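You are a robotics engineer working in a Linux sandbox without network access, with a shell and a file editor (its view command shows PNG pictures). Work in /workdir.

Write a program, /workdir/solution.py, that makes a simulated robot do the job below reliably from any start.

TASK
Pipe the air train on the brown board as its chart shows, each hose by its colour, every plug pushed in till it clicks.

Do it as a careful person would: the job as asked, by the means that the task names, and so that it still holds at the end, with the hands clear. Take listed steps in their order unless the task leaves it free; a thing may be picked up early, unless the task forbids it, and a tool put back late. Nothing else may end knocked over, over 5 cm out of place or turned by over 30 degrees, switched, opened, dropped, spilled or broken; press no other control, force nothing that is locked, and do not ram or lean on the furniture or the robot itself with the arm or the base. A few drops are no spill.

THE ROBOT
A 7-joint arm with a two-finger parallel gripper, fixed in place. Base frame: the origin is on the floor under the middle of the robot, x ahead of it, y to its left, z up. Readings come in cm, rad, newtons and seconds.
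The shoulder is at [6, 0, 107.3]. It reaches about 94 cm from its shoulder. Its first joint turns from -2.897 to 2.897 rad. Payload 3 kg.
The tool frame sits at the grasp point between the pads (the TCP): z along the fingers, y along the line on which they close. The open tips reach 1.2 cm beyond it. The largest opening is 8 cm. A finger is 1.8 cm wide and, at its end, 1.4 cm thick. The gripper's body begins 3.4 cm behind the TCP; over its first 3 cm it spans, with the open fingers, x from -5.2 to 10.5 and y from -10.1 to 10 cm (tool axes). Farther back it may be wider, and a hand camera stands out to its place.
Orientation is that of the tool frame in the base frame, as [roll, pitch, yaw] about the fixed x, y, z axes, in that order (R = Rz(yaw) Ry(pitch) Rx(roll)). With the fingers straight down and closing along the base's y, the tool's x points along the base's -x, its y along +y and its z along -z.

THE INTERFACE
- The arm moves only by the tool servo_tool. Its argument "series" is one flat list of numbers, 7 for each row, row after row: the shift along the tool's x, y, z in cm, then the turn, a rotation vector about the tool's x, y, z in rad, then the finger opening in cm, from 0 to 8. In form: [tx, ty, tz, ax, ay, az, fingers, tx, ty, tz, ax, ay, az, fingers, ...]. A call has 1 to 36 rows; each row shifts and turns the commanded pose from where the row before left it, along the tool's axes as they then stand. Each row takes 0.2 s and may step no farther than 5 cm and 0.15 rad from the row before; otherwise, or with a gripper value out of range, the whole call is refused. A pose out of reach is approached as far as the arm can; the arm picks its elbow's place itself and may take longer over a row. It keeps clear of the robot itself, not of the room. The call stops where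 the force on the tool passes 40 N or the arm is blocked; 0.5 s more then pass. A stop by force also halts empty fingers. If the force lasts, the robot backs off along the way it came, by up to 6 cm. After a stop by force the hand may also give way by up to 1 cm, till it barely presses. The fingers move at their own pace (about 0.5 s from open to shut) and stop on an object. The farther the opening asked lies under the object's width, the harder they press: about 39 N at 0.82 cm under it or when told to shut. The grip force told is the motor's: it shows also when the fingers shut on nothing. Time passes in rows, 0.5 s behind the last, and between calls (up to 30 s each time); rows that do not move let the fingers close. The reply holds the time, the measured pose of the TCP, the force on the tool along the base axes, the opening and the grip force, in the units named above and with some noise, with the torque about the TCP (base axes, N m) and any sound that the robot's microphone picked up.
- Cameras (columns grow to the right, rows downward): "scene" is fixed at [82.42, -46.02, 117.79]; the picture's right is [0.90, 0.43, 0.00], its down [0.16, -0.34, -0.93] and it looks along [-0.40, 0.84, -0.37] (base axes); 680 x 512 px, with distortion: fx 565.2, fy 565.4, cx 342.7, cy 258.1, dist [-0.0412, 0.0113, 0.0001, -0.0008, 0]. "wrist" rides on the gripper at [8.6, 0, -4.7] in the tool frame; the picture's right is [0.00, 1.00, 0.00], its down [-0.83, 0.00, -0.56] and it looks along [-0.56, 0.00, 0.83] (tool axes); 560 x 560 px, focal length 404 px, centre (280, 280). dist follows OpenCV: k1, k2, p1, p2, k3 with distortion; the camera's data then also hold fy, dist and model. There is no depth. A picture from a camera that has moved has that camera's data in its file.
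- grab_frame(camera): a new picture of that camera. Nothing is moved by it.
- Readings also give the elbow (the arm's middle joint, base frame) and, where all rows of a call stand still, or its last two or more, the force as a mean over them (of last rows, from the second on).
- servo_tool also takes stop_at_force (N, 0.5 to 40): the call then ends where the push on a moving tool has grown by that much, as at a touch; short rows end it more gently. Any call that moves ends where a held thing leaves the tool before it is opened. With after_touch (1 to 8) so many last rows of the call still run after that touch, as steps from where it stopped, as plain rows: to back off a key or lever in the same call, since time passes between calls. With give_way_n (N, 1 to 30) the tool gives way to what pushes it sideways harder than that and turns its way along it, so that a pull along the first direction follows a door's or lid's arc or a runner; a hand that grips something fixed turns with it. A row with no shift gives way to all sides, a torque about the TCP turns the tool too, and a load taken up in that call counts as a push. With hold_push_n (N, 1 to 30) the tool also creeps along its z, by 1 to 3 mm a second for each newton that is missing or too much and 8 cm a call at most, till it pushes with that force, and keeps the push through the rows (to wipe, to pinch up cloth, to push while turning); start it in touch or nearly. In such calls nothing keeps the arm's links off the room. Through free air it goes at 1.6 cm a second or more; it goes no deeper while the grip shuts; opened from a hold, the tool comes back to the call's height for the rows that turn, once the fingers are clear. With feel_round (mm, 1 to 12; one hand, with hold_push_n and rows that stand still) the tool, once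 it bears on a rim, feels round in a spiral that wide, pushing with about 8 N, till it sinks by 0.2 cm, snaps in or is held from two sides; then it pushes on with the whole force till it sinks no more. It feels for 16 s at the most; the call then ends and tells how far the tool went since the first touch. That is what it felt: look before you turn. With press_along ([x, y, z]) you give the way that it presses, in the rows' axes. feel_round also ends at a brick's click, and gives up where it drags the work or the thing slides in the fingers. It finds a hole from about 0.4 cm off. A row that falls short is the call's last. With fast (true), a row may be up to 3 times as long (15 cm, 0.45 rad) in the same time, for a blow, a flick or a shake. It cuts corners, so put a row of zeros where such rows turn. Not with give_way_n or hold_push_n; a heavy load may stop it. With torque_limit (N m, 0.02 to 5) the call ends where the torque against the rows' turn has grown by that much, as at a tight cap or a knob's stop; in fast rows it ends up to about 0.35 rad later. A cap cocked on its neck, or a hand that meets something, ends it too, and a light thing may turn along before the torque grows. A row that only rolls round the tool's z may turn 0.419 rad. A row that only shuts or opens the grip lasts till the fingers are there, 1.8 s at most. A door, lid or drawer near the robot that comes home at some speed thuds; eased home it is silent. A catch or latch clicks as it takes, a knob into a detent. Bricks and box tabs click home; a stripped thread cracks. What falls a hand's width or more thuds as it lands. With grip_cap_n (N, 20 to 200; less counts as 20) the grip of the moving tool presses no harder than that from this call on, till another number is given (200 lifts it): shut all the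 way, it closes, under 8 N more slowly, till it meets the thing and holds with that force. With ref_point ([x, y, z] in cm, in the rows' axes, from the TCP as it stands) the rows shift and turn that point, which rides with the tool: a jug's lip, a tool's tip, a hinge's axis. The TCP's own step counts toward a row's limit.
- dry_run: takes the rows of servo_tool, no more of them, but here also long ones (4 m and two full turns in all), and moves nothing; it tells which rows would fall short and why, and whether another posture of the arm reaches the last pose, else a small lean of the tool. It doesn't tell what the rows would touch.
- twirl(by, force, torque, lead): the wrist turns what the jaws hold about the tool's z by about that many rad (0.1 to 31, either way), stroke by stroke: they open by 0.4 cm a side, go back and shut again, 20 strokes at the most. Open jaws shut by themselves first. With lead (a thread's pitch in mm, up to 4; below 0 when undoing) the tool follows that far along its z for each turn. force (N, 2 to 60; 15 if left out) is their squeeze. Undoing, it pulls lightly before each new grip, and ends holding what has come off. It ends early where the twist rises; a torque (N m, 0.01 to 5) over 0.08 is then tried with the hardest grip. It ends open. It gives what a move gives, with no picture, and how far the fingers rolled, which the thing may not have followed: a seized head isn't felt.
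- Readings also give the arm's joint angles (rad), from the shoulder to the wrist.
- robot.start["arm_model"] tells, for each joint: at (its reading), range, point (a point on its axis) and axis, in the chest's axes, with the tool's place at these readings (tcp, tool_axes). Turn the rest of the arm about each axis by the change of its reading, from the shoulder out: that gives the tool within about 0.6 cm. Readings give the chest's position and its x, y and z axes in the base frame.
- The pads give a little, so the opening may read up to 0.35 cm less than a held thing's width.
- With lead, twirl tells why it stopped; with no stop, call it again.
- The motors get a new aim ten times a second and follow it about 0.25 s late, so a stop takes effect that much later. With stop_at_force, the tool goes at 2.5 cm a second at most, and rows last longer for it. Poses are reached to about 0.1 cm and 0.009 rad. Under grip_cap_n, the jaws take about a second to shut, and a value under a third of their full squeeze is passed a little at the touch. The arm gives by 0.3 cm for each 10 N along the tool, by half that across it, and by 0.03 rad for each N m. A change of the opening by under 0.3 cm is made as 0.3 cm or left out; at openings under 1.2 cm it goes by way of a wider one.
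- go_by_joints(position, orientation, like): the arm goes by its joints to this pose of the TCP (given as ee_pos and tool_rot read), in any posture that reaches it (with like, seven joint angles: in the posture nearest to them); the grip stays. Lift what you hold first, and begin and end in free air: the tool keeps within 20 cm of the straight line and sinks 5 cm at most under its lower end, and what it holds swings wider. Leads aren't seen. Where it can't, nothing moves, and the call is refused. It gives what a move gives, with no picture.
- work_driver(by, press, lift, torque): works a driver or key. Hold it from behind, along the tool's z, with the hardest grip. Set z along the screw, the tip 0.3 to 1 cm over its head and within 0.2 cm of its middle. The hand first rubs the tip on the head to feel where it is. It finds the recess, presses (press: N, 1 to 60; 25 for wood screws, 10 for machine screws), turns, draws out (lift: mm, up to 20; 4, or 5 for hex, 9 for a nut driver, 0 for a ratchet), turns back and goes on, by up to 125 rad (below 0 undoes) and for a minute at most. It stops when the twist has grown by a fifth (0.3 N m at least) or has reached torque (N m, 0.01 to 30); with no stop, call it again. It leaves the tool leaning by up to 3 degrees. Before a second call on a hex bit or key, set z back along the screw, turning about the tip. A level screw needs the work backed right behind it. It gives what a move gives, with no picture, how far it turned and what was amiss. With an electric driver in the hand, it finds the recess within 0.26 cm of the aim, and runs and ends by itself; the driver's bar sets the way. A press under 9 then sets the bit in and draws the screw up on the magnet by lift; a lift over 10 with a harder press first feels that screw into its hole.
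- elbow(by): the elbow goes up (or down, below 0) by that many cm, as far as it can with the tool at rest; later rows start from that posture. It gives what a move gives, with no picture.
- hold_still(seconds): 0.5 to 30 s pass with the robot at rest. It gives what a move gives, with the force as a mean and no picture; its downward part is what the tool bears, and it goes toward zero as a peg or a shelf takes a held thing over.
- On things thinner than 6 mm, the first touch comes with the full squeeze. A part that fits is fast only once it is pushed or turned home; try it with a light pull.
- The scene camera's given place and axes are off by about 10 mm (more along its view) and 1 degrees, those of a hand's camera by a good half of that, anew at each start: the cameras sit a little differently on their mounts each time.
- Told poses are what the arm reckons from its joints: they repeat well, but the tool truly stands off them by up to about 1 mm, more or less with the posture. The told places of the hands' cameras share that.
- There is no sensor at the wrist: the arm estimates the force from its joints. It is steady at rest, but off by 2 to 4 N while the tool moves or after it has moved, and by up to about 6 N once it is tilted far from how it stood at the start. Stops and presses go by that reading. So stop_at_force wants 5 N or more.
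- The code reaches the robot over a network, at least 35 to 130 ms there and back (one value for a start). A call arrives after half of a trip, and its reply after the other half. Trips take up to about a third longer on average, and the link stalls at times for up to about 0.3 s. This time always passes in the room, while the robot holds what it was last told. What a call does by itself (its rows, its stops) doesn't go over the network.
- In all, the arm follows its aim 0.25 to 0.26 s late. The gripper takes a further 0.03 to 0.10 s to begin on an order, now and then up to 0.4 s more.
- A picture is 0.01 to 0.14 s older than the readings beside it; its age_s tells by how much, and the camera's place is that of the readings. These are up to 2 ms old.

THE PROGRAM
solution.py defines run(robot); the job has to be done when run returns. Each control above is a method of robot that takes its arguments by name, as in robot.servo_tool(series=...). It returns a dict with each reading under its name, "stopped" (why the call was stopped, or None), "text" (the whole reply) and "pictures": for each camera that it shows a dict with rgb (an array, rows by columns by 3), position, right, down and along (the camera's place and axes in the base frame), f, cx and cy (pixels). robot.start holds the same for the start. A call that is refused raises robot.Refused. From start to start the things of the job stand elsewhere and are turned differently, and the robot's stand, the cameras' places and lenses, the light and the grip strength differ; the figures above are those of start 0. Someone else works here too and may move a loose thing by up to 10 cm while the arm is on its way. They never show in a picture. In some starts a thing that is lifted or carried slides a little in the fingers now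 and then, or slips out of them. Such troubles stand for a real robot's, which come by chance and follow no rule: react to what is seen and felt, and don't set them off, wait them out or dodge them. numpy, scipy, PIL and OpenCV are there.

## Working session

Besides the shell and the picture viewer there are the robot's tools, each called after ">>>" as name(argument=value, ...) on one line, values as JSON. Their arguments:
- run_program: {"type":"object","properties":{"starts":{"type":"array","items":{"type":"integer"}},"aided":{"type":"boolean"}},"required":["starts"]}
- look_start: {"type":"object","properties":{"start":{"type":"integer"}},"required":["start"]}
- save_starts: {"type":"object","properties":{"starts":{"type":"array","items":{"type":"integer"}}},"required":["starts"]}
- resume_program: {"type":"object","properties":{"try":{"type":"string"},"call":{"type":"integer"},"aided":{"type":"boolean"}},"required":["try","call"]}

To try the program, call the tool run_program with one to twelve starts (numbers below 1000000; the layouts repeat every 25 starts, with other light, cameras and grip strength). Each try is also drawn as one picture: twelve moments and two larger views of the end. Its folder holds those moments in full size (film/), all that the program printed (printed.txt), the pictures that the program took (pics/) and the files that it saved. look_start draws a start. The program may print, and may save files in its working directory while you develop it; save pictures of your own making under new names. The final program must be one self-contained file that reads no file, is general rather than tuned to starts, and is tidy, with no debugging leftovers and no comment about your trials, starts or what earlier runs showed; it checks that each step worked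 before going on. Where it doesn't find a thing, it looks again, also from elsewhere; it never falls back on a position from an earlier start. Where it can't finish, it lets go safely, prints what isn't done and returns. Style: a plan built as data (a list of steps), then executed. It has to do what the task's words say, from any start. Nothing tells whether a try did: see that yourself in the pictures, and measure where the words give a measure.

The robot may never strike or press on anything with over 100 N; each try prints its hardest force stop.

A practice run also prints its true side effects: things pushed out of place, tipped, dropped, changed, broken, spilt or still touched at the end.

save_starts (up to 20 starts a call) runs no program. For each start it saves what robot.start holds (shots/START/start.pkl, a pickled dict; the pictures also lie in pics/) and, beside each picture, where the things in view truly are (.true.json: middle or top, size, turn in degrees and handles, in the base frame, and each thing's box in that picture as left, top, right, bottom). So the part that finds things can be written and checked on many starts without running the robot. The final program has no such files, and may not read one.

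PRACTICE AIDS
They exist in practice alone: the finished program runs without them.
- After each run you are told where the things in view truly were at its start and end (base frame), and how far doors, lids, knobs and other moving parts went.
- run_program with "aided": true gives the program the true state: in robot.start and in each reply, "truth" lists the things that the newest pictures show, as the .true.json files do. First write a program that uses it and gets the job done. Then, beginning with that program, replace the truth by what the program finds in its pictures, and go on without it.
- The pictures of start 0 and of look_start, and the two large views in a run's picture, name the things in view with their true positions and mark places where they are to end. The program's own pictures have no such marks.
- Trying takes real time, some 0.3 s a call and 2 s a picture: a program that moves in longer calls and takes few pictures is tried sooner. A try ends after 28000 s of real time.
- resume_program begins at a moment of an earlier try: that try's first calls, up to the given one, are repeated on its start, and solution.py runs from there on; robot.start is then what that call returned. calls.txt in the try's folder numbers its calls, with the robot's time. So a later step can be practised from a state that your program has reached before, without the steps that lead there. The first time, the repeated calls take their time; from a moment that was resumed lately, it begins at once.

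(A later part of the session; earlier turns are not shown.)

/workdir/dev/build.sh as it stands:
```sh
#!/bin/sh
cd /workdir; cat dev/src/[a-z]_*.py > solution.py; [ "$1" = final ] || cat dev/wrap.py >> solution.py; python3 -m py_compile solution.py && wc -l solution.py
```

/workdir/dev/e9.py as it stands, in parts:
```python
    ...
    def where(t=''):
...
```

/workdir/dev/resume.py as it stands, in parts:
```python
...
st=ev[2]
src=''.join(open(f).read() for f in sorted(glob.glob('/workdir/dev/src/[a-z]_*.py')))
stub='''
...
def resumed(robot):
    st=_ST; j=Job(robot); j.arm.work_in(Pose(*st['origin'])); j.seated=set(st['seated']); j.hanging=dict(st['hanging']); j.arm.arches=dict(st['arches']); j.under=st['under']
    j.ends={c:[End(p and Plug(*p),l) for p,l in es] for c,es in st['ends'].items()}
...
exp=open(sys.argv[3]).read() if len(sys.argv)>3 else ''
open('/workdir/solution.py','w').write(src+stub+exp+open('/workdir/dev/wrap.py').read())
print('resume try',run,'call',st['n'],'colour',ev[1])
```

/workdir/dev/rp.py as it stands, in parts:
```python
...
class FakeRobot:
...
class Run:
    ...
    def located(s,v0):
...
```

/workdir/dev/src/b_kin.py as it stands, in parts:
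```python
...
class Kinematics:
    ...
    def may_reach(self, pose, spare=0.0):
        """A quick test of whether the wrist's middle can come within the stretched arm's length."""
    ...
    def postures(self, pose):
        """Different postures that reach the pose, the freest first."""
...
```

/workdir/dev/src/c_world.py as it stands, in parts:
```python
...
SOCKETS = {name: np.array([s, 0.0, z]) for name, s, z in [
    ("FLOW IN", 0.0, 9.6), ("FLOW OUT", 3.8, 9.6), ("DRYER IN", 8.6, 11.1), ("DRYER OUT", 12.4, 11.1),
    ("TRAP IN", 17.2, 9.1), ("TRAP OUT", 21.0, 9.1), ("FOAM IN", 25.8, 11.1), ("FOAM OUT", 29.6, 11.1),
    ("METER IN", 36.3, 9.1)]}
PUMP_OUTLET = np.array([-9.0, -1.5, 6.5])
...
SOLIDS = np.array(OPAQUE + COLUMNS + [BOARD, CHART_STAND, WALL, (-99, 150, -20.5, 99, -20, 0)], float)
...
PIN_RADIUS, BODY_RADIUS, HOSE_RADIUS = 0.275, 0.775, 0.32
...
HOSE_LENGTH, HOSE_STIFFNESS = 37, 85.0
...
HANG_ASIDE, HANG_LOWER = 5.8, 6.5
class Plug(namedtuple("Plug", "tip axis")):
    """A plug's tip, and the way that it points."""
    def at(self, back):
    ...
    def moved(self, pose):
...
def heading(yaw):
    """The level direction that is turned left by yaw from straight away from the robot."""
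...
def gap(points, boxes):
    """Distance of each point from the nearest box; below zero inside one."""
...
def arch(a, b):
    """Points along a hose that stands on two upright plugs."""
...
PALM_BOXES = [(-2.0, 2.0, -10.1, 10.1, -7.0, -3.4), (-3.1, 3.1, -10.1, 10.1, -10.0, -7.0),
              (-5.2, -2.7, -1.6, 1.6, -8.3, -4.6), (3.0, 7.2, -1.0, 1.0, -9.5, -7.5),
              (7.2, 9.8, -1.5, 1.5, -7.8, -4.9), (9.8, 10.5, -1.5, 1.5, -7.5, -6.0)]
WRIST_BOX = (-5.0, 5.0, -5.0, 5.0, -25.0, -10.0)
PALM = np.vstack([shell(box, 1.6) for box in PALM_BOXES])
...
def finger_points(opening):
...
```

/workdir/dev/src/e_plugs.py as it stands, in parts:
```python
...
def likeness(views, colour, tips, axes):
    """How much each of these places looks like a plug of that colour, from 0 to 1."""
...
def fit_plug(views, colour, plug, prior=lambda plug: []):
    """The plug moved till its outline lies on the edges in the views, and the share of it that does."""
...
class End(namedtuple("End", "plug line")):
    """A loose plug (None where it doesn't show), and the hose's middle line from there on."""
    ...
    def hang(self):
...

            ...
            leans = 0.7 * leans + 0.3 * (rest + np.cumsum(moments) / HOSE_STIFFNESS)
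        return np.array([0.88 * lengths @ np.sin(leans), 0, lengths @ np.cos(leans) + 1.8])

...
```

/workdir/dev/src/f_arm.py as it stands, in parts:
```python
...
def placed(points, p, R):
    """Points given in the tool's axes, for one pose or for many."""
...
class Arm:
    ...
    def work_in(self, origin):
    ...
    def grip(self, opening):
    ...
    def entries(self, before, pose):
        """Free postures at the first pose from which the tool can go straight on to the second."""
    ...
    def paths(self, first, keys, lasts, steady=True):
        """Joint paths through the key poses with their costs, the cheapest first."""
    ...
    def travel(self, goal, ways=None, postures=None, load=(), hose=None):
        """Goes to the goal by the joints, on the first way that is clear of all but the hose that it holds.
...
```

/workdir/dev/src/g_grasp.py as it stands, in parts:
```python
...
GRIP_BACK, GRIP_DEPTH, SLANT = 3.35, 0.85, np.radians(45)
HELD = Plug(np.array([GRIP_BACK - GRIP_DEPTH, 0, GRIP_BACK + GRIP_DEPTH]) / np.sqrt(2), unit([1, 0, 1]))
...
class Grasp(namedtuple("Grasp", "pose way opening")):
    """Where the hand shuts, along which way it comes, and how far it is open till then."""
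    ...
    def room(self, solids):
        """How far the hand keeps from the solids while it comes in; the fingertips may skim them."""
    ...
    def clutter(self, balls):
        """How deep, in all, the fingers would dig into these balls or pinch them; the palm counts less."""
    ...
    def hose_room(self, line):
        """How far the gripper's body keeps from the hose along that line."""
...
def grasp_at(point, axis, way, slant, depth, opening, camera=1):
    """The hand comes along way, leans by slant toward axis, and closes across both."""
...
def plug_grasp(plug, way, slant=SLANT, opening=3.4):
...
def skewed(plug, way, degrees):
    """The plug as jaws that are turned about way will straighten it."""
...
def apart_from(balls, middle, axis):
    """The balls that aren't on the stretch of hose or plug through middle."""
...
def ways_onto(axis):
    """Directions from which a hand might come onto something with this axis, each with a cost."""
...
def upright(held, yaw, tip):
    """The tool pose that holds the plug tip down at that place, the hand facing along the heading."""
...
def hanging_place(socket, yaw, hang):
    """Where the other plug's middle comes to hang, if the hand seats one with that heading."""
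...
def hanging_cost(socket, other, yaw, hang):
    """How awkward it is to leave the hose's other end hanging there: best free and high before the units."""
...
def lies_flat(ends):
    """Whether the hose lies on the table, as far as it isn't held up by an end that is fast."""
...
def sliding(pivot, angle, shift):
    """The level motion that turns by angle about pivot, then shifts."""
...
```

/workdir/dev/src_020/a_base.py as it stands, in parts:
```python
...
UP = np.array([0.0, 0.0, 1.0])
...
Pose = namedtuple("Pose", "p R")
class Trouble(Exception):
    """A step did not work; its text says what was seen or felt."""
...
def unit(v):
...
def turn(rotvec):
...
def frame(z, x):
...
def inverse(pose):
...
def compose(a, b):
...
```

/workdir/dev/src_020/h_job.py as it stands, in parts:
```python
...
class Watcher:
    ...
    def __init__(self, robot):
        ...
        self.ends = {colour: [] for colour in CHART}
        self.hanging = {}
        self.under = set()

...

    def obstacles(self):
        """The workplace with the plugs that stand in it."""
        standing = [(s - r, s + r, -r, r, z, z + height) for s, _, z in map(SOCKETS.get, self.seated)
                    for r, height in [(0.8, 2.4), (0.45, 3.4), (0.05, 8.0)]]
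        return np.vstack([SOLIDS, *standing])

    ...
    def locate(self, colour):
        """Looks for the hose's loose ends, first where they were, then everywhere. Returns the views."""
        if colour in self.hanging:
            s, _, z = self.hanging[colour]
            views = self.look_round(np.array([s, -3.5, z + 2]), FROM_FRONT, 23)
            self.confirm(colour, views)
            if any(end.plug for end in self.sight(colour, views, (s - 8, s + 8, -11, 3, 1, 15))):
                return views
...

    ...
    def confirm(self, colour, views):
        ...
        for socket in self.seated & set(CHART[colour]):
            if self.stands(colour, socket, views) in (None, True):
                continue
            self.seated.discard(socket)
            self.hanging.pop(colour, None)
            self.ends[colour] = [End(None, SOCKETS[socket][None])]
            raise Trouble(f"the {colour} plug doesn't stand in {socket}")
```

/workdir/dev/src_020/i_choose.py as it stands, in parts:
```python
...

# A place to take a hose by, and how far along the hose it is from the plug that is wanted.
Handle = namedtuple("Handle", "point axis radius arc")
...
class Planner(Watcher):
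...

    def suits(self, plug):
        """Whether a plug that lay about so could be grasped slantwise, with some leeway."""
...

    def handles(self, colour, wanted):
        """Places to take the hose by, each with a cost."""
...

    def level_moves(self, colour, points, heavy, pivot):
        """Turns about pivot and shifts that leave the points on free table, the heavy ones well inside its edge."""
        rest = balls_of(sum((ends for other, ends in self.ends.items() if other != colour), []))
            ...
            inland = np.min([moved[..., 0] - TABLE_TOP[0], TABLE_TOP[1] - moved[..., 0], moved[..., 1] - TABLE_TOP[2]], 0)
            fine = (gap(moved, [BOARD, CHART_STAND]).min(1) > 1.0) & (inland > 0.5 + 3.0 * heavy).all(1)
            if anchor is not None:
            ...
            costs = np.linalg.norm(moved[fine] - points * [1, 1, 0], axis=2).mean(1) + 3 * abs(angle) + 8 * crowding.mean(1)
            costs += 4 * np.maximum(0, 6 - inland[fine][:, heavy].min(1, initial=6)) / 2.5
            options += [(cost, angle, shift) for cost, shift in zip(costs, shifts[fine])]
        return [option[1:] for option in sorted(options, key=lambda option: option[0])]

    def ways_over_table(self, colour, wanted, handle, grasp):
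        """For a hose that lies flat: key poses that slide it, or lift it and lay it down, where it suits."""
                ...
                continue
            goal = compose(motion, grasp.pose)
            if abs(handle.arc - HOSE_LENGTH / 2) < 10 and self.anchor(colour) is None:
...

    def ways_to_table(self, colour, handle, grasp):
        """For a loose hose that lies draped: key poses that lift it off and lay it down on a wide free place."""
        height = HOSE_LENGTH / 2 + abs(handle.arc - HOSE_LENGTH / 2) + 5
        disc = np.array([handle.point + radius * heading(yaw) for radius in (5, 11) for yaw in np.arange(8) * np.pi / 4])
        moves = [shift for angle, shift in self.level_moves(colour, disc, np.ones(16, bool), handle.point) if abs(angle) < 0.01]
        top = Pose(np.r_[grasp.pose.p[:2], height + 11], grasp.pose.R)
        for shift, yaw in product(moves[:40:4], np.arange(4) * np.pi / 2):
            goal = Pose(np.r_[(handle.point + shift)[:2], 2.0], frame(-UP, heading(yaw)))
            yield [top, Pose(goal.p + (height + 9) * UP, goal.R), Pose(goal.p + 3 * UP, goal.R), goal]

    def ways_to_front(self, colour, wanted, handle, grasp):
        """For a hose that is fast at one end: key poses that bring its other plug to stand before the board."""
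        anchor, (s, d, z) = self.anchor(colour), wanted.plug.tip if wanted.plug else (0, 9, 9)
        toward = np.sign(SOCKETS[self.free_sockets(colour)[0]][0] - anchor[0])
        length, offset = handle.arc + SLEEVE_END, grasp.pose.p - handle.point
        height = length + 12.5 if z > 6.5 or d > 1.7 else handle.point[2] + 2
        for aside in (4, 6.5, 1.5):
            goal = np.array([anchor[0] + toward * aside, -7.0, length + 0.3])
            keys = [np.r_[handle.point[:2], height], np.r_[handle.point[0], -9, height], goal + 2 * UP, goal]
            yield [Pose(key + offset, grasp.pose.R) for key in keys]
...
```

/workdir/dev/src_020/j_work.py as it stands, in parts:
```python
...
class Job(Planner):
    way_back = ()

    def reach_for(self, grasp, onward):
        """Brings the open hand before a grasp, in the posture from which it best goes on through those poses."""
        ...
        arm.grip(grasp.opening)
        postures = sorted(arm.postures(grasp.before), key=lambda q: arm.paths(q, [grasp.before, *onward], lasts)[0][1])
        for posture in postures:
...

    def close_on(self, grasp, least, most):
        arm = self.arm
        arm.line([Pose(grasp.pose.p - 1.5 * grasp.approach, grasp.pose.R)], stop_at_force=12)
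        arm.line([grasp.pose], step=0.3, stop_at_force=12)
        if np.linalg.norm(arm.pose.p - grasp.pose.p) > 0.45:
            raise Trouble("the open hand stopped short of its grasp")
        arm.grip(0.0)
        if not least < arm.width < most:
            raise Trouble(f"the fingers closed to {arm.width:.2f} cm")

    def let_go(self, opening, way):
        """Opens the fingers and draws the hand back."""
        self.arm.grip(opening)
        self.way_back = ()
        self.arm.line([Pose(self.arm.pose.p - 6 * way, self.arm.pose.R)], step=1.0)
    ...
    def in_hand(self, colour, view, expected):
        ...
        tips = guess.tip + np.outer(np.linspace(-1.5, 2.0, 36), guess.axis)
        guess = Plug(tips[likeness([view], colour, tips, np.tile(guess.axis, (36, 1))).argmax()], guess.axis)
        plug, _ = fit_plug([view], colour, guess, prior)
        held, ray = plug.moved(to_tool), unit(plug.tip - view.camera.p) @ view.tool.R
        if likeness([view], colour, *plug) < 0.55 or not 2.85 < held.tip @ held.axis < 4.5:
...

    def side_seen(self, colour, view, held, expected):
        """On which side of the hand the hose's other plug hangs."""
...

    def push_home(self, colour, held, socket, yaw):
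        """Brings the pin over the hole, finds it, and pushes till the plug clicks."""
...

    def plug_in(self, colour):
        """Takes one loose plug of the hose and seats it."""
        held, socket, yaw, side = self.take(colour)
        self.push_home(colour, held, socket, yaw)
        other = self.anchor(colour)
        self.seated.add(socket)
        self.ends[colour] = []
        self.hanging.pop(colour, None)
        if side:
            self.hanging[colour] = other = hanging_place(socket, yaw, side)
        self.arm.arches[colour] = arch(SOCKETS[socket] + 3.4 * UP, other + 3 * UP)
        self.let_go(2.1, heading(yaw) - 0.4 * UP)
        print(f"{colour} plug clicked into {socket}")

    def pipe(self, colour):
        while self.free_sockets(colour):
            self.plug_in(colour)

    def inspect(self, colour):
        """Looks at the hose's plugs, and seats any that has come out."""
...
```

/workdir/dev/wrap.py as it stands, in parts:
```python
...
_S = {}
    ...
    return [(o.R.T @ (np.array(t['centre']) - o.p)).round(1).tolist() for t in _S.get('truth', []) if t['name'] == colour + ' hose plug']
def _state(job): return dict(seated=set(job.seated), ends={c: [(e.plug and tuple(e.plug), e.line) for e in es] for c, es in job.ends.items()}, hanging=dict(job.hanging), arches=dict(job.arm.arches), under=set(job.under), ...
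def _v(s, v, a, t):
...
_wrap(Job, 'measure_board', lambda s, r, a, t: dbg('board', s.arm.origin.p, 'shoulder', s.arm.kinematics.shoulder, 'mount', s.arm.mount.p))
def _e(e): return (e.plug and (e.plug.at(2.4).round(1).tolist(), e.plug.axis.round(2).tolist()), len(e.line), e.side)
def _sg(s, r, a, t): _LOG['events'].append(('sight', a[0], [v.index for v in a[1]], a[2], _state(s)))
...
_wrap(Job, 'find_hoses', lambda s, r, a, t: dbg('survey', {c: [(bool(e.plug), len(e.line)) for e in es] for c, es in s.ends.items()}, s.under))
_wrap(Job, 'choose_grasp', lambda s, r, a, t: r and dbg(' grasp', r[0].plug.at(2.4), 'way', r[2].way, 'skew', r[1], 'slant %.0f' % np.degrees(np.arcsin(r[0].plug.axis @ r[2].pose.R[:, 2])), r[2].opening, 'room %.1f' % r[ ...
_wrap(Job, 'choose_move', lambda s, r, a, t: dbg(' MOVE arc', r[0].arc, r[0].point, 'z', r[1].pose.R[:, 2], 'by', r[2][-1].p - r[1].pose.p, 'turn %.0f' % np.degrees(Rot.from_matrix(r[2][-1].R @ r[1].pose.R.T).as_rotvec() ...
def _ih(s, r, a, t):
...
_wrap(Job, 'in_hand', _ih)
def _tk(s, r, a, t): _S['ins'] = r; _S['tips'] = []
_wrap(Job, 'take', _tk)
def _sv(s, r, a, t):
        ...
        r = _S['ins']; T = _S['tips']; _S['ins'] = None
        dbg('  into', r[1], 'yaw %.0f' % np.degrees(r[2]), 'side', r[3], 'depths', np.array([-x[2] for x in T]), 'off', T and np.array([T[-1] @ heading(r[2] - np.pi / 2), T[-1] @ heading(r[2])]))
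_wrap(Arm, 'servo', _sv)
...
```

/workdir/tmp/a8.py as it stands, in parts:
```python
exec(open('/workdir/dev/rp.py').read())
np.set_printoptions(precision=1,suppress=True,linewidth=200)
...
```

```bash
cd /workdir; cat > tmp/ed.py <<'EOF'
def sub(f,a,b):
    f='/workdir/dev/src/'+f+'.py' if '/' not in f else f
    s=open(f).read(); assert s.count(a)==1,(f,a,s.count(a)); open(f,'w').write(s.replace(a,b))
def cut(f,a,b,new):
    f='/workdir/dev/src/'+f+'.py' if '/' not in f else f
    s=open(f).read(); i=s.index(a); j=s.index(b,i) if b else len(s); open(f,'w').write(s[:i]+new+s[j:])
EOF
python - <<'EOF'
exec(open('/workdir/tmp/ed.py').read())
sub('e_plugs',"lengths @ np.cos(leans) + 1.8]","lengths @ np.cos(leans) + 0.3]")
cut('i_choose',"# A place to take a hose by","    def suits(self",'''# A place to take a hose by: which end is wanted, and how far along the hose it is from that end's plug.
Handle = namedtuple("Handle", "point axis radius wanted arc")
# A plug to take: how the jaws are skewed on it, the grasp, where it goes, and how its other end will hang (or None).
Pick = namedtuple("Pick", "plug skew grasp socket yaw hang")
SLIDE_HEIGHT = 4.0
# Where a held plug's tip waits, from its socket.
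WAITING = np.array([0.0, -8.5, 2.5])


class Planner(Watcher):
    def __init__(self, robot):
        super().__init__(robot)
        self.missed, self.awkward = [], []

    def placements(self, colour, held, hang):
        """Sockets and headings for the held plug that leave the hand room, each with a cost, the best first."""
        free = self.free_sockets(colour) if hang is None else CHART[colour]
        obstacles, hand, options = self.obstacles(free), np.vstack([PALM, finger_points(2.0)]), []
        hoses = np.vstack([PUMP_OUTLET + [[-1, 0, 3], [-3, 0, 4]],
                           *(line for other, line in self.arm.arches.items() if other != colour)])
        for socket, yaw in product(free, np.radians(np.arange(-80, 81, 10))):
            pose = upright(held, yaw, seat(socket).tip)
            brushed = gap((hoses - pose.p) @ pose.R, [*PALM_BOXES, WRIST_BOX]) < HOSE_RADIUS
            cost = abs(yaw) + 0.06 * brushed.sum() + 40 * max(0.0, 0.25 - gap(placed(hand, *pose), obstacles).min())
            if hang is not None:
                cost += hanging_cost(socket, free[1 - free.index(socket)], yaw, hang)
                cost += 4 * sum(np.linalg.norm((hanging_place(socket, yaw, hang) - x)[:2]) < 2.5 for x in self.awkward)
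            options.append((cost, socket, yaw))
        return sorted(options)

    def placement(self, colour, held, hang):
        """The best of them that the arm reaches with ease: its cost, socket and heading."""
        best = (99.0, None, 0.0)
        for cost, socket, yaw in self.placements(colour, held, hang):
            if cost >= best[0]:
                break
            ease = min(max(map(self.arm.kinematics.margin, self.arm.postures(upright(held, yaw, tip))), default=-99)
                       for tip in (seat(socket).tip, SOCKETS[socket] + WAITING))
            best = min(best, (cost + 10 * max(0.0, 0.4 - ease), socket, yaw))
        return best

    def onward_costs(self, colour):
        """For each loose end, how much worse it is to seat it first than the other one."""
        ends = self.ends[colour]
        if self.anchor(colour) is not None or not ends[0].plug:
            return np.zeros(len(ends))
        hangs = [end.hang for end in ends] + [np.array([-np.sign(ends[0].hang[0]) * HANG_ASIDE, 0, -HANG_LOWER])]
        costs = np.array([self.placement(colour, HELD, hang)[0] for hang in hangs[:2]])
        return (costs - costs.min())[:len(ends)]

    def choose_pick(self, colour, leeway):
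        """The best slanted grasp on a loose plug, or None."""
        obstacles, balls, options = self.obstacles(), balls_of(sum(self.ends.values(), [])), []
        for end, onward in zip(self.ends[colour], self.onward_costs(colour)):
            if not end.plug or onward > leeway:
                continue
            around = apart_from(balls, end.plug.at(2.4), end.plug.axis)
            for (way, cost), skew, slant, opening in product(
                    ways_onto(end.plug.axis), (0, 8, -8, 16, -16, 24, -24), (45, 49, 40, 54, 35, 59), (3.4, 2.4)):
                cost += onward + abs(skew) / 8 + abs(slant - 45) / 6 + 0.6 * (opening < 3)
                if opening > 2.1 + 0.035 * abs(skew):
                    options.append((cost, end, around, way, skew, np.radians(slant), opening))
        best = None
        for cost, end, around, way, skew, slant, opening in sorted(options, key=lambda option: option[0]):
            if best and cost > best[0]:
                break
            plug = skewed(end.plug, way, skew)
            grasp = plug_grasp(plug, way, slant, opening)
            # A plug that hangs swings away as soon as the gripper's body touches its hose.
            pushes = max(0.0, 0.35 * (plug.axis[2] < -0.5) - grasp.hose_room(end.line[:12]))
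            if pushes > 0.45 or not self.arm.kinematics.may_reach(grasp.pose) or any(map(grasp.resembles, self.missed)):
                continue
            if (room := grasp.room(obstacles)) < 0.25 or (clutter := grasp.clutter(around)) > 0.5:
                continue
            cost += 4 * clutter + 8 * pushes + 3 * max(0.0, 0.9 - room)
            if (not best or cost < best[0]) and self.arm.entries(grasp.before, grasp.pose):
                best = cost, end, skew, grasp, plug.moved(inverse(grasp.pose))
        if not best:
            return None
        _, end, skew, grasp, held = best
        hang = end.hang if self.anchor(colour) is None else None
        return Pick(end.plug, skew, grasp, *self.placement(colour, held, hang)[1:], hang)

    def choose_repick(self, colour):
        """For a hose whose loose end hangs awkwardly: a grasp on its seated plug, to seat that anew at another turn."""
        (socket,), picks = self.seated & set(CHART[colour]), []
        out = unit((self.ends[colour][0].line[:12].mean(0) - SOCKETS[socket]) * [1, 1, 0])
        for yaw in np.radians(np.arange(-40, 81, 20)):
            grasp = plug_grasp(seat(socket), heading(yaw), SLANT, 2.2)
            hang = HANG_ASIDE * out @ turn(yaw * UP) - HANG_LOWER * UP
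            if hang[1] > -3.2 and grasp.room(self.obstacles([socket])) > 0.3 and self.arm.entries(grasp.before, grasp.pose):
                cost, *place = self.placement(colour, HELD, hang)
                picks.append((cost + abs(yaw) + 0.3 * abs(hang[1]), Pick(seat(socket), 0, grasp, *place, hang)))
        if not picks:
            raise Trouble(f"neither plug of the {colour} hose can be grasped")
        return min(picks, key=lambda pick: pick[0])[1]

''')
cut('i_choose',"    def handles(self","    def level_moves",'''    def handles(self, colour):
        """Places to take the hose by, each with a cost."""
        ends, loose, flat, out = self.ends[colour], self.anchor(colour) is None, lies_flat(self.ends[colour]), []
        for wanted, onward in zip(ends, self.onward_costs(colour)):
            for end in ends:
                if end.plug:
                    arc = -2 if end is wanted else HOSE_LENGTH + 2
                    out.append((onward + 3 * (not flat) + 5 * (arc > 0),
                                Handle(end.plug.at(2.7), end.plug.axis, 0.72, wanted, arc)))
            first = 0 if wanted.plug or not loose else max(0, HOSE_LENGTH - len(wanted.line)) // 2
            for k in range(2, min(len(wanted.line) - 2, HOSE_LENGTH if loose else 13)):
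                point, axis, arc = wanted.line[k], unit(wanted.line[k - 1] - wanted.line[k + 1]), first + k
                if point[2] < 1.0:
                    point, axis = np.r_[point[:2], HOSE_RADIUS], unit(axis * [1, 1, 0])
                near_plug, near_middle = 1.5 + arc / 4 + 3 * (loose and not flat), 3 + abs(arc - HOSE_LENGTH / 2) / 2
                out.append((onward + min(near_plug, near_middle, 7), Handle(point, axis, HOSE_RADIUS, wanted, arc)))
        return [(cost, handle) for cost, handle in out if handle.point[2] > 0]

    def handle_grasps(self, colour, tried):
        """Grasps on the hose or a plug by which it can be moved, the best first."""
        obstacles, balls, queue = self.obstacles(), balls_of(sum(self.ends.values(), [])), []
        for (cost, handle), skew, slant, camera in product(
                self.handles(colour), (0, 20, -20), np.radians([0, 25, -25, 48, -48]), (1, -1)):
            cost += abs(slant) * 2 + abs(skew) / 12 + 2 * sum(np.linalg.norm(handle.point - x) < 2.5 for x in tried)
            way = ways_onto(handle.axis)[0][0]
            depth = 1.2 * np.cos(slant) + 0.9 * abs(np.sin(slant)) - min(0.8, handle.point[2] - 0.06)
            axis, opening = turn(way * np.radians(skew)) @ handle.axis, 2 * handle.radius + 1.3 + 0.03 * abs(skew)
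            queue.append((cost, len(queue), False, handle, (axis, way, slant, depth, opening, camera)))
        heapq.heapify(queue)
        while queue:
            cost, rank, checked, handle, grasp = heapq.heappop(queue)
            if checked:
                if self.arm.entries(grasp.before, grasp.pose):
                    yield handle, grasp
                continue
            grasp = grasp_at(handle.point, *grasp)
            if self.arm.kinematics.may_reach(grasp.before) and grasp.room(obstacles) > 0.5:
                cost += 5 * grasp.clutter(apart_from(balls, handle.point, handle.axis))
                heapq.heappush(queue, (cost, rank, True, handle, grasp))

''')
sub('i_choose',"(inland > 0.5 + 3.0 * heavy).all(1)","(inland > np.where(heavy, 3.5, -7)).all(1)")
sub('i_choose',"""            costs += 4 * np.maximum(0, 6 - inland[fine][:, heavy].min(1, initial=6)) / 2.5
""","""            costs += (np.maximum(0, np.where(heavy, 6, 1) - inland[fine]) * np.where(heavy, 1.6, 0.6)).max(1)
""")
sub('i_choose',"\"\"\"Turns about pivot and shifts that leave the points on free table, the heavy ones well inside its edge.\"\"\"","\"\"\"Turns about pivot and shifts that leave the points clear of the board, the heavy ones well on the table.\"\"\"")
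cut('i_choose',"    def ways_over_table(self","            goal = compose(motion, grasp.pose)",'''    def ways_over_table(self, colour, handle, grasp):
        """For a hose that lies flat: key poses that slide it, or lift it and lay it down, where it suits."""
        ends, wanted = self.ends[colour], handle.wanted
        plugs = [end.plug.at(back) for end in ends if end.plug for back in (1.0, 3.0)]
        line = wanted.line[:HOSE_LENGTH if self.anchor(colour) is None else 8:3]
        points = np.vstack([*plugs, line])
        plug = wanted.plug or Plug(wanted.line[0], unit(wanted.line[0] - wanted.line[2]))
        beside = [plug.at(2.4) - end.plug.at(2.4) for end in ends if end.plug and end is not wanted and handle.arc < 9]
        for angle, shift in self.level_moves(colour, points, np.arange(len(points)) < len(plugs), handle.point)[:4000]:
            motion = sliding(handle.point, angle, shift)
            step = plug.moved(motion).at(2.4) - plug.at(2.4)
            if np.linalg.norm(step) < 4 or any(np.linalg.norm(x) < 3.6 and step @ unit(x) < 3 for x in beside):
                continue
            if not self.suits(plug.moved(motion)):
                continue
''')
cut('i_choose',"    def ways_to_table(self",None,'''    def ways_to_table(self, colour, handle, grasp):
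        """For a hose that lies draped: key poses that lift it off and lay it down on a wide free place."""
        height = HOSE_LENGTH / 2 + abs(handle.arc - HOSE_LENGTH / 2) + 5 if self.anchor(colour) is None else 9
        disc = np.array([handle.point + radius * heading(yaw) for radius in (5, 11) for yaw in np.arange(8) * np.pi / 4])
        moves = self.level_moves(colour, disc, np.ones(len(disc), bool), handle.point)
        top = Pose(np.r_[grasp.pose.p[:2], height + 11], grasp.pose.R)
        for shift, yaw in product([shift for angle, shift in moves if abs(angle) < 0.01][:40:4], np.arange(4) * np.pi / 2):
            goal = Pose(np.r_[(handle.point + shift)[:2], 2.0], frame(-UP, heading(yaw)))
            yield [top, Pose(goal.p + (height + 9) * UP, goal.R), Pose(goal.p + 3 * UP, goal.R), goal]

    def choose_move(self, colour, tried):
        """A handle, a grasp on it, and the key poses that take the hose to a better place."""
        ways = self.ways_over_table if lies_flat(self.ends[colour]) else self.ways_to_table
        for handle, grasp in islice(self.handle_grasps(colour, tried), 10):
            for way in islice(ways(colour, handle, grasp), 25):
                if all(Grasp(pose, -UP, grasp.opening).room(SOLIDS) > 0.4 and self.arm.postures(pose) for pose in way[::-1]):
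                    return handle, grasp, way
        raise Trouble(f"the hand can't bring the {colour} hose to a better place")
''')
sub('h_job','''    def obstacles(self):
        """The workplace with the plugs that stand in it."""
        standing = [(s - r, s + r, -r, r, z, z + height) for s, _, z in map(SOCKETS.get, self.seated)
''','''    def obstacles(self, but=()):
        """The workplace with the plugs that stand in it."""
        standing = [(s - r, s + r, -r, r, z, z + height) for s, _, z in map(SOCKETS.get, self.seated - set(but))
''')
sub('h_job','''            if self.stands(colour, socket, views) in (None, True):
                continue
            self.seated.discard(socket)
            self.hanging.pop(colour, None)
            self.ends[colour] = [End(None, SOCKETS[socket][None])]
            raise Trouble(f"the {colour} plug doesn't stand in {socket}")
''','''            if self.stands(colour, socket, views) not in (None, True):
                self.note_out(colour, socket)
                raise Trouble(f"the {colour} plug doesn't stand in {socket}")

    def note_in(self, colour, socket, hanging):
        """Notes a seated plug, and where the hose's other one hangs if that is still loose."""
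        other = self.anchor(colour) if hanging is None else hanging
        self.seated.add(socket)
        self.ends[colour], self.hanging[colour] = [], hanging
        self.arm.arches[colour] = arch(SOCKETS[socket] + 3.4 * UP, other + 3 * UP)

    def note_out(self, colour, socket):
        self.seated.discard(socket)
        self.ends[colour], self.hanging[colour] = [End(None, SOCKETS[socket][None])], None
        if self.anchor(colour) is None:
            self.arm.arches.pop(colour, None)
''')
sub('h_job',"        self.hanging = {}\n","        self.hanging = dict.fromkeys(CHART)\n")
sub('h_job',"        if colour in self.hanging:\n            s, _, z = self.hanging[colour]\n            views = self.look_round(np.array([s, -3.5, z + 2]), FROM_FRONT, 23)",
"        if self.hanging[colour] is not None:\n            s, _, z = self.hanging[colour]\n            views = self.look_round(np.array([s, -3.5, max(z, 3) + 2]), FROM_FRONT, 23)")
sub('h_job',"(s - 8, s + 8, -11, 3, 1, 15)","(s - 9, s + 9, -13, 3, 0.3, 15)")

sub('j_work',"sorted(arm.postures(grasp.before), key=lambda q: arm.paths(q, [grasp.before, *onward], lasts)[0][1])",
"sorted(arm.entries(grasp.before, grasp.pose)[:8],\n                          key=lambda q: arm.paths(q, [grasp.before, *onward], lasts)[0][1])")
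cut('j_work',"    def close_on(self","    def let_go",'''    def close_on(self, grasp, least, most):
        """Moves in and shuts the fingers. A grasp that fails is not chosen again."""
        arm = self.arm
        self.missed.append(grasp)
        arm.line([Pose(grasp.pose.p - 1.5 * grasp.approach, grasp.pose.R)], stop_at_force=12)
        arm.line([grasp.pose], step=0.3, stop_at_force=12)
        if np.linalg.norm(arm.pose.p - grasp.pose.p) > 0.45:
            raise Trouble("the open hand stopped short of its grasp")
        arm.grip(0.0)
        if not least < arm.width < most:
            raise Trouble(f"the fingers closed to {arm.width:.2f} cm")
        self.missed = []

''')
sub('j_work','''        guess = Plug(tips[likeness([view], colour, tips, np.tile(guess.axis, (36, 1))).argmax()], guess.axis)
        plug, _ = fit_plug([view], colour, guess, prior)
''','''        slid = Plug(tips[likeness([view], colour, tips, np.tile(guess.axis, (36, 1))).argmax()], guess.axis)
        plug, _ = max((fit_plug([view], colour, x, prior) for x in (guess, slid)), key=lambda fit: fit[1])
''')
cut('j_work',"    def side_seen(self","    def push_home",'''    def prepare(self, colour):
        """Finds a plug of the hose to take, and moves the hose if need be. Returns the pick and the views."""
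        tried = []
        while True:
            views = self.locate(colour)
            if pick := self.choose_pick(colour, 2.5 + 3 * len(tried)):
                return pick, views
            if self.seated & set(CHART[colour]):
                self.awkward.append(self.hanging[colour] if self.hanging[colour] is not None else self.middle(colour))
                return self.choose_repick(colour), views
            if len(tried) == 4:
                raise Trouble(f"no plug of the {colour} hose can be grasped")
            self.move_hose(colour, tried)

    def pull_out(self, colour, socket):
        """Draws the held plug out of its socket, and lifts it till the hose's other end is over the units."""
        arm = self.arm
        self.note_out(colour, socket)
        for axis in (heading(np.pi / 2), heading(-np.pi / 2)):
            down = plug_grasp(Plug(np.array([SOCKETS[socket][0], -13, 1.2]), axis), -UP).pose
            if arm.postures(down):
                self.way_back = (Pose(down.p + 20 * UP, arm.pose.R), Pose(down.p + 4 * UP, down.R), down)
        if not arm.line([Pose(arm.pose.p + height * UP, arm.pose.R) for height in (0.5, 1, 1.5, 12)], step=1.0):
            raise Trouble(f"the {colour} plug doesn't come out of {socket}")

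    def take(self, colour, pick, views):
        """Takes the plug and holds it upright before its socket. Returns how it is held."""
        arm, grasp = self.arm, pick.grasp
        if not pick.socket:
            raise Trouble(f"the arm can't reach a socket of the {colour} hose")
        left = [socket for socket in self.seated if np.allclose(seat(socket).tip, pick.plug.tip)]
        plug = skewed(pick.plug, grasp.way, pick.skew)
        held = plug.moved(inverse(grasp.pose))
        goal = upright(held, pick.yaw, SOCKETS[pick.socket] + WAITING)
        self.reach_for(grasp, next(self.carry_ways(grasp, plug, goal)) + [goal])
        if not left:
            view = arm.view()
            if likeness([view], colour, *pick.plug) < 0.55:
                raise Trouble(f"the {colour} plug is no longer where it was")
            plug = skewed(fit_plug(views + [view], colour, pick.plug)[0], grasp.way, pick.skew)
            grasp = plug_grasp(plug, grasp.way, np.arcsin(held.axis[2]), grasp.opening)
        self.close_on(grasp, 1.2, 1.7)
        held = self.in_hand(colour, arm.view(), plug.moved(inverse(arm.pose)))
        if left:
            self.pull_out(colour, *left)
            ways = list(self.carry_ways(grasp._replace(pose=arm.pose), held.moved(arm.pose), goal))
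        else:
            ways = list(self.carry_ways(grasp, plug, goal))
            self.way_back = (*ways[0][-2::-1], Pose(grasp.pose.p + 0.3 * UP, grasp.pose.R))
        arm.line(ways[0][:1], step=1.0)
        arm.travel(goal, [way[1:] for way in ways], load=[held.tip], hose=colour)
        return self.in_hand(colour, arm.view(), held)

''')
cut('j_work',"    def plug_in(self","    def inspect(self",'''    def plug_in(self, colour):
        """Takes one plug of the hose and seats it."""
        pick, views = self.prepare(colour)
        self.push_home(colour, self.take(colour, pick, views), pick.socket, pick.yaw)
        self.note_in(colour, pick.socket, None if pick.hang is None else hanging_place(pick.socket, pick.yaw, pick.hang))
        self.let_go(2.1, heading(pick.yaw) - 0.4 * UP)
        print(f"{colour} plug clicked into {pick.socket}")

    def pipe(self, colour):
        for _ in range(4):
            if self.free_sockets(colour):
                self.plug_in(colour)
        if self.free_sockets(colour):
            raise Trouble("its second plug stays out of the hand's reach")

''')
sub('j_work','''    way_back = ()

''','''    """Takes the plugs and seats them. Its way_back holds the poses by which a held hose can be put down."""

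    way_back = ()

''')
w='/workdir/dev/wrap.py'
sub(w,"len(e.line), e.side)","len(e.line), e.plug and abs(e.plug.axis[2]) < 0.5 and e.hang[::2].round(1).tolist())")
cut(w,"_wrap(Job, 'choose_grasp'","_wrap(Job, 'choose_move'",'''def _pk_(s, r, a, t):
    if r: dbg(' pick', r.plug.at(2.4), 'way', r.grasp.way, 'skew', r.skew, 'slant %.0f' % np.degrees(np.arcsin(skewed(r.plug, r.grasp.way, r.skew).axis @ r.grasp.pose.R[:, 2])), r.grasp.opening, 'room %.1f' % r.grasp.room(s.obstacles()), 'hose %.2f' % min(r.grasp.hose_room(e.line[:12]) for e in s.ends[a[0]]), r.socket, '%.0f' % np.degrees(r.yaw), r.hang if r.hang is not None else '', '%.0fs' % t)
_wrap(Job, 'choose_pick', _pk_)
_wrap(Job, 'choose_repick', _pk_, lambda s, a: dbg(' REPICK'))
''')
sub(w,"def _tk(s, r, a, t): _S['ins'] = r;","def _tk(s, r, a, t): _S['ins'] = (r, a[1].socket, a[1].yaw);")
sub(w,"'yaw %.0f' % np.degrees(r[2]), 'side', r[3], 'depths'","'depths'")
sub(w,"under=set(job.under),","under=set(job.under), awkward=list(job.awkward),")
sub('/workdir/dev/rp.py',"j.hanging=dict(st['hanging'])","j.hanging.update(st['hanging']); j.awkward=st.get('awkward',[])")
sub('/workdir/dev/resume.py',"j.hanging=dict(st['hanging'])","j.hanging.update(st['hanging']); j.awkward=st.get('awkward',[])")
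EOF
cat > tmp/t5.py <<'EOF'
exec(open('/workdir/dev/rp.py').read())
import sys
L=pickle.load(open('/workdir/tmp/layouts.pkl','rb'))
def G(r): return 'skew %d way %s slant %.0f open %.1f %s %.0f hang %s'%(r.skew,r.grasp.way.round(1),np.degrees(np.arcsin(skewed(r.plug,r.grasp.way,r.skew).axis @ r.grasp.pose.R[:, 2])),r.grasp.opening,r.socket,np.degrees(r.yaw),None if r.hang is None else r.hang.round(1))
if __name__=='__main__' and 'NOMAIN' not in globals():
  for k in map(int,sys.argv[1:]):
    o,H=L[k]
    j=Job(FakeRobot(pickle.load(open('/workdir/shots/%d/start.pkl'%k,'rb')))); j.arm.work_in(Pose(*o))
    j.ends={c:[End(p and Plug(*p),l) for p,l in es] if c!='black' else [] for c,es in H.items()}
    print('start',k,j.arm.kinematics.shoulder)
    for c in ['red','yellow','green','blue']:
        t=time.time(); r=j.choose_pick(c,2.5); t1=time.time()-t
        P=' '.join('%+.0f:%.1f %s %.0f'%(e.hang[0],x[0],x[1],np.degrees(x[2])) for e in j.ends[c] if e.plug for x in [j.placement(c,HELD,e.hang)])
        if r: print('  ',c,P,'|',G(r),'%.1fs'%t1)
        else:
            try:
                t=time.time(); r=j.choose_move(c,[]); print('  ',c,P,'| MOVE %+.0f arc'%r[0].wanted.hang[0], r[0].arc, r[0].point[:2].round(), 'by', (r[2][-1].p - r[1].pose.p)[:2].round(), 'turn %.0f' % np.degrees(Rot.from_matrix(r[2][-1].R @ r[1].pose.R.T).as_rotvec()[2]),'%.1f+%.1fs'%(t1,time.time()-t))
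            except Trouble as e: print('  ',c,P,e,time.time()-t)
        j.seated|=set(CHART[c]); j.ends[c]=[]; j.arm.arches[c]=arch(*[SOCKETS[x]+3.4*UP for x in CHART[c]])
EOF
export OPENBLAS_NUM_THREADS=1; (timeout 560 python tmp/t5.py 0 1 2 3 4 > tmp/o1.txt 2>&1 &  timeout 560 python tmp/t5.py 5 6 10 12 13 > tmp/o2.txt 2>&1; wait); cat tmp/o1.txt tmp/o2.txt
```

```text
start 0 [ 14.94 -56.32  33.23]
   red +6:5.4 FOAM IN -50 -6:1.3 FOAM IN 50 | skew 0 way [-0.   0.1 -1. ] slant 45 open 3.4 FOAM IN 50 hang [-6.4  0.  -5.6] 0.5s
   yellow -6:1.4 FOAM OUT 50 +6:8.5 FOAM OUT 0 | skew 8 way [-0.   0.1 -1. ] slant 45 open 3.4 FOAM OUT 50 hang [-6.3  0.  -5.7] 0.5s
   green -3:8.7 METER IN 50 +5:3.4 METER IN 0 | skew -16 way [ 0.1  0.1 -1. ] slant 45 open 3.4 METER IN 0 hang [ 4.9  0.  -3.7] 1.9s
   blue +6:7.5 DRYER OUT -30 -7:6.1 DRYER OUT 30 | MOVE -7 arc 2 [51.  6.] by [  2. -12.] turn -12 1.0+2.3s
start 1 [ 15.12 -56.31  33.27]
   red +6:5.3 FOAM IN -50 -18:0.4 FOAM IN 20 | MOVE -18 arc 17 [-19.  -7.] by [-8. -9.] turn 24 1.0+1.8s
   yellow -2:12.6 FOAM OUT 50 +8:11.0 FOAM OUT 0 | skew 24 way [-0.   0.1 -1. ] slant 45 open 3.4 FOAM OUT 50 hang [-2.2  0.  -3.6] 1.6s
   green -6:4.0 METER IN 50 +7:6.4 METER IN 0 | skew 0 way [-0.1  0.1 -1. ] slant 45 open 3.4 METER IN 50 hang [-5.9  0.  -5.3] 0.4s
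   blue -6:6.6 DRYER OUT 30 +6:7.8 DRYER OUT -30 | skew 0 way [-0. -0. -1.] slant 45 open 3.4 DRYER OUT 30 hang [-6.2  0.  -5.7] 0.7s
start 2 [  5.12 -56.43  33.15]
   red +6:3.7 FOAM IN -50 -7:1.1 FOAM IN 50 | MOVE +6 arc -2 [  6. -16.] by [-4.  0.] turn 0 0.7+1.3s
   yellow -6:1.5 FOAM OUT 50 +6:7.9 FOAM OUT 0 | skew 0 way [-0.   0.1 -1. ] slant 45 open 3.4 FOAM OUT 50 hang [-6.2  0.  -5.9] 0.5s
   green +8:7.1 METER IN 0 +1:18.2 METER IN 0 | skew 0 way [-0.1 -0.  -1. ] slant 35 open 3.4 METER IN -10 hang [  8.2   0.  -11.7] 1.6s
   blue -6:6.4 DRYER OUT 30 | MOVE -6 arc -2 [50. -3.] by [ -6. -10.] turn -48 0.6+2.1s
start 3 [ 30.03 -61.28  33.29]
   red +6:6.7 FOAM IN -30 -7:1.0 FOAM IN 50 | skew -24 way [ 0.   0.1 -1. ] slant 45 open 3.4 FOAM IN 50 hang [-6.7  0.  -5.9] 1.0s
   yellow -6:1.5 FOAM OUT 50 +6:8.8 FOAM OUT 0 | skew 0 way [-0.1  0.1 -1. ] slant 45 open 3.4 FOAM OUT 50 hang [-6.2  0.  -5.5] 0.5s
   green +6:5.8 METER IN 0 -6:4.0 METER IN 50 | skew 0 way [ 0. -0. -1.] slant 45 open 3.4 METER IN 50 hang [-6.2  0.  -5.9] 0.4s
   blue +6:7.9 DRYER OUT -10 -6:6.5 DRYER OUT 30 | MOVE -6 arc -2 [50. -2.] by [  6. -10.] turn 0 2.7+3.7s
start 4 [ 15.03 -51.57  33.26]
   red -7:1.3 FOAM IN 50 +4:6.4 FOAM IN -40 | MOVE -7 arc 20 [-13.  -8.] by [-15. -10.] turn 36 0.7+11.9s
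   yellow -5:2.3 FOAM OUT 50 +6:9.5 FOAM OUT 0 | skew 16 way [ 0.   0.1 -1. ] slant 45 open 3.4 FOAM OUT 50 hang [-5.1  0.  -4.9] 0.8s
   green -2:14.6 METER IN 50 +5:4.1 METER IN 0 | MOVE +5 arc 10 [57. -4.] by [3. 3.] turn 0 1.3+1.7s
   blue +6:7.0 DRYER OUT -20 -6:6.8 DRYER OUT 30 | skew 0 way [ 0.  0. -1.] slant 45 open 3.4 DRYER OUT 30 hang [-6.  0. -5.] 0.7s
start 5 [ 10.1  -61.46  33.32]
   red +6:3.9 FOAM IN -50 -6:1.3 FOAM IN 50 | skew -8 way [ 0.   0.1 -1. ] slant 45 open 3.4 FOAM IN 50 hang [-6.4  0.  -5.9] 0.6s
   yellow -6:1.5 FOAM OUT 50 +6:8.6 FOAM OUT 0 | skew 0 way [-0.1  0.  -1. ] slant 40 open 3.4 FOAM OUT 50 hang [-6.1  0.  -5.3] 0.5s
   green +6:6.1 METER IN 0 -6:4.2 METER IN 50 | skew -24 way [-0.  0. -1.] slant 40 open 3.4 METER IN 50 hang [-6.1  0.  -5.9] 0.5s
   blue +6:6.5 DRYER OUT -30 -6:6.8 DRYER OUT 30 | MOVE -6 arc -2 [49. -1.] by [14. -7.] turn 48 1.2+2.3s
start 6 [  5.03 -56.3   33.29]
   red -6:1.3 FOAM IN 50 +6:4.1 FOAM IN -50 | skew -8 way [ 0.   0.1 -1. ] slant 45 open 3.4 FOAM IN 50 hang [-6.3  0.  -5.6] 0.5s
   yellow +1:17.3 TRAP IN 10 +8:11.2 FOAM OUT 0 | MOVE +8 arc 18 [ 47. -12.] by [ 8. -9.] turn -24 0.9+1.5s
   green +6:5.8 METER IN 0 -6:3.7 METER IN 50 | skew 0 way [-0.1 -0.  -1. ] slant 40 open 3.4 METER IN 50 hang [-6.1  0.  -5.2] 0.7s
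   blue -0:19.1 DRYER OUT 0 +8:7.5 DRYER OUT -40 | MOVE +8 arc -2 [44. -8.] by [ 9. -5.] turn 24 1.6+1.7s
start 10 [ 15.08 -51.43  33.31]
   red -6:1.5 FOAM IN 50 +6:5.1 FOAM IN -40 | MOVE -6 arc 18 [-11. -12.] by [  2. -14.] turn 36 1.0+1.9s
   yellow +1:18.4 FOAM OUT 0 +8:11.2 FOAM OUT 0 | MOVE +8 arc 18 [44. -8.] by [  8. -15.] turn -48 1.0+1.7s
   green +6:5.7 METER IN 0 -6:4.0 METER IN 50 | skew 0 way [ 0. -0. -1.] slant 45 open 3.4 METER IN 50 hang [-6.3  0.  -6. ] 0.4s
   blue -6:6.7 DRYER OUT 30 +6:7.1 DRYER OUT -20 | MOVE -6 arc -2 [48. -5.] by [ 2. -5.] turn -24 2.3+2.2s
start 12 [  9.99 -66.3   33.15]
   red -6:1.6 FOAM IN 50 +6:3.9 FOAM IN -50 | skew 0 way [-0.  0. -1.] slant 45 open 3.4 FOAM IN -50 hang [ 5.8  0.  -6.5] 0.7s
   yellow -6:1.3 FOAM OUT 50 +6:8.5 FOAM OUT 0 | skew 8 way [-0.   0.1 -1. ] slant 45 open 3.4 FOAM OUT 50 hang [-6.3  0.  -5.7] 0.5s
   green -6:5.2 METER IN 50 -6:5.2 METER IN 50 | skew 0 way [ 0.1  0.1 -1. ] slant 45 open 3.4 METER IN 50 hang [-5.8  0.  -6.5] 0.4s
   blue -3:11.6 DRYER OUT 20 +3:9.2 FLOW IN -50 | MOVE +3 arc -2 [50. -2.] by [10. -5.] turn 36 1.9+1.5s
start 13 [ 15.69 -59.5   33.11]
   red +6:3.6 FLOW OUT -50 -6:1.6 FOAM IN 50 | skew 0 way [-0.1  0.1 -1. ] slant 45 open 3.4 FLOW OUT -50 hang [ 5.8  0.  -6.8] 0.8s
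   yellow +6:8.2 FOAM OUT 0 -6:1.6 FOAM OUT 50 | skew 0 way [ 0.  0. -1.] slant 45 open 3.4 FOAM OUT 50 hang [-6.1  0.  -5.8] 0.4s
   green -6:3.7 METER IN 50 +6:5.7 METER IN 0 | skew 0 way [-0.1 -0.1 -1. ] slant 45 open 3.4 METER IN 50 hang [-6.3  0.  -5.6] 0.5s
   blue -7:6.5 DRYER OUT 30 +9:2.8 FLOW IN -50 | MOVE -7 arc -2 [51. -1.] by [ -2. -12.] turn -24 0.4+2.0s
```

```bash
cd /workdir; python - <<'EOF'
exec(open('/workdir/tmp/ed.py').read())
sub('e_plugs',"        return np.array([0.88 * lengths @ np.sin(leans), 0, lengths @ np.cos(leans) + 0.3])\n",
"        hang = np.array([0.88 * lengths @ np.sin(leans), 0, lengths @ np.cos(leans) + 0.3])\n        return np.clip(hang, (-8.5, 0, -12), (8.5, 0, -4))\n")
sub('j_work',"2.5 + 3 * len(tried)","3.2 + 2.5 * len(tried)")
EOF
cat > tmp/t9.py <<'EOF'
NOMAIN=1
exec(open('/workdir/tmp/t5.py').read())
for run,v0 in [('020_start0',24),('020_start0',38),('020_start0',56),('020_start0',83),('020_start0',103),('020_start0',115),('020_start0',138),('020_start3',85),('020_start5',72),('020_start5',80)]:
    R=Run(run); j,c,V=R.located(v0); e=j.ends[c][0]; t=time.time()
    r=j.choose_pick(c,2.5)
    print(run,v0,c,e.plug.at(2.4).round(1),e.plug.axis.round(2),r and G(r)+' room %.2f hose %.2f'%(r.grasp.room(j.obstacles()),r.grasp.hose_room(e.line[:12])),'%.1f'%(time.time()-t))
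    if not r or v0==56:
        r=j.choose_repick(c); print('     repick',G(r),hanging_place(r.socket,r.yaw,r.hang).round(1))
EOF
python tmp/t9.py; dev/build.sh; rm -rf dev/src_022; cp -r dev/src dev/src_022
```

```text
020_start0 24 red [21.2 -3.8  6.6] [ 0.16  0.19 -0.97] skew 8 way [-0.1  1.   0.2] slant 45 open 3.4 FLOW OUT 0 hang None room 0.36 hose 0.37 1.2
020_start0 38 yellow [25.4 -4.1  5.8] [ 0.15  0.22 -0.96] skew 0 way [-0.2  1.   0.2] slant 45 open 3.4 TRAP IN 10 hang None room 0.84 hose 0.56 0.3
020_start0 56 green [42.3  0.5  3.3] [-0.25 -0.05 -0.97] skew -24 way [-0.6  0.8  0.1] slant 54 open 3.4 TRAP OUT 0 hang None room 0.46 hose 0.58 3.0
     repick skew 0 way [-0.3  0.9  0. ] slant 45 open 2.2 METER IN 0 hang [ 5.6 -1.5 -6.5] [41.9 -1.5  3.6]
020_start0 83 blue [ 7.3 -3.   5.7] [ 0.21  0.16 -0.97] skew 0 way [0.2 1.  0.2] slant 45 open 3.4 FLOW IN 0 hang None room 0.65 hose 0.42 0.5
020_start0 103 green [41.7 -1.   2.3] [-0.26 -0.08 -0.96] None 3.8
     repick skew 0 way [-0.3  0.9  0. ] slant 45 open 2.2 METER IN 0 hang [ 5.3 -2.3 -6.5] [41.6 -2.3  3.6]
020_start0 115 green [40.5 -0.7  3.7] [-0.44  0.2  -0.88] None 4.2
     repick skew 0 way [0. 1. 0.] slant 45 open 2.2 METER IN 0 hang [ 5.5 -1.7 -6.5] [41.8 -1.7  3.6]
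020_start0 138 green [41.8 -2.4  2.2] [-0.32  0.13 -0.94] None 3.5
     repick skew 0 way [0. 1. 0.] slant 45 open 2.2 METER IN 0 hang [ 5.3 -2.3 -6.5] [41.6 -2.3  3.6]
020_start3 85 green [41.6  0.8  5.1] [-0.21 -0.   -0.98] skew 0 way [-0.8  0.6  0.2] slant 45 open 2.4 TRAP OUT 0 hang None room 0.49 hose 0.41 3.1
020_start5 72 green [41.6  0.1  3.8] [-0.21  0.04 -0.98] skew -24 way [-0.9  0.3  0.2] slant 59 open 3.4 TRAP OUT -10 hang None room 0.73 hose 0.63 3.6
020_start5 80 green [42.   0.6  3.3] [-0.21  0.04 -0.98] skew -24 way [-0.8  0.6  0.2] slant 59 open 3.4 TRAP OUT -10 hang None room 0.58 hose 0.72 3.7
1737 solution.py
```

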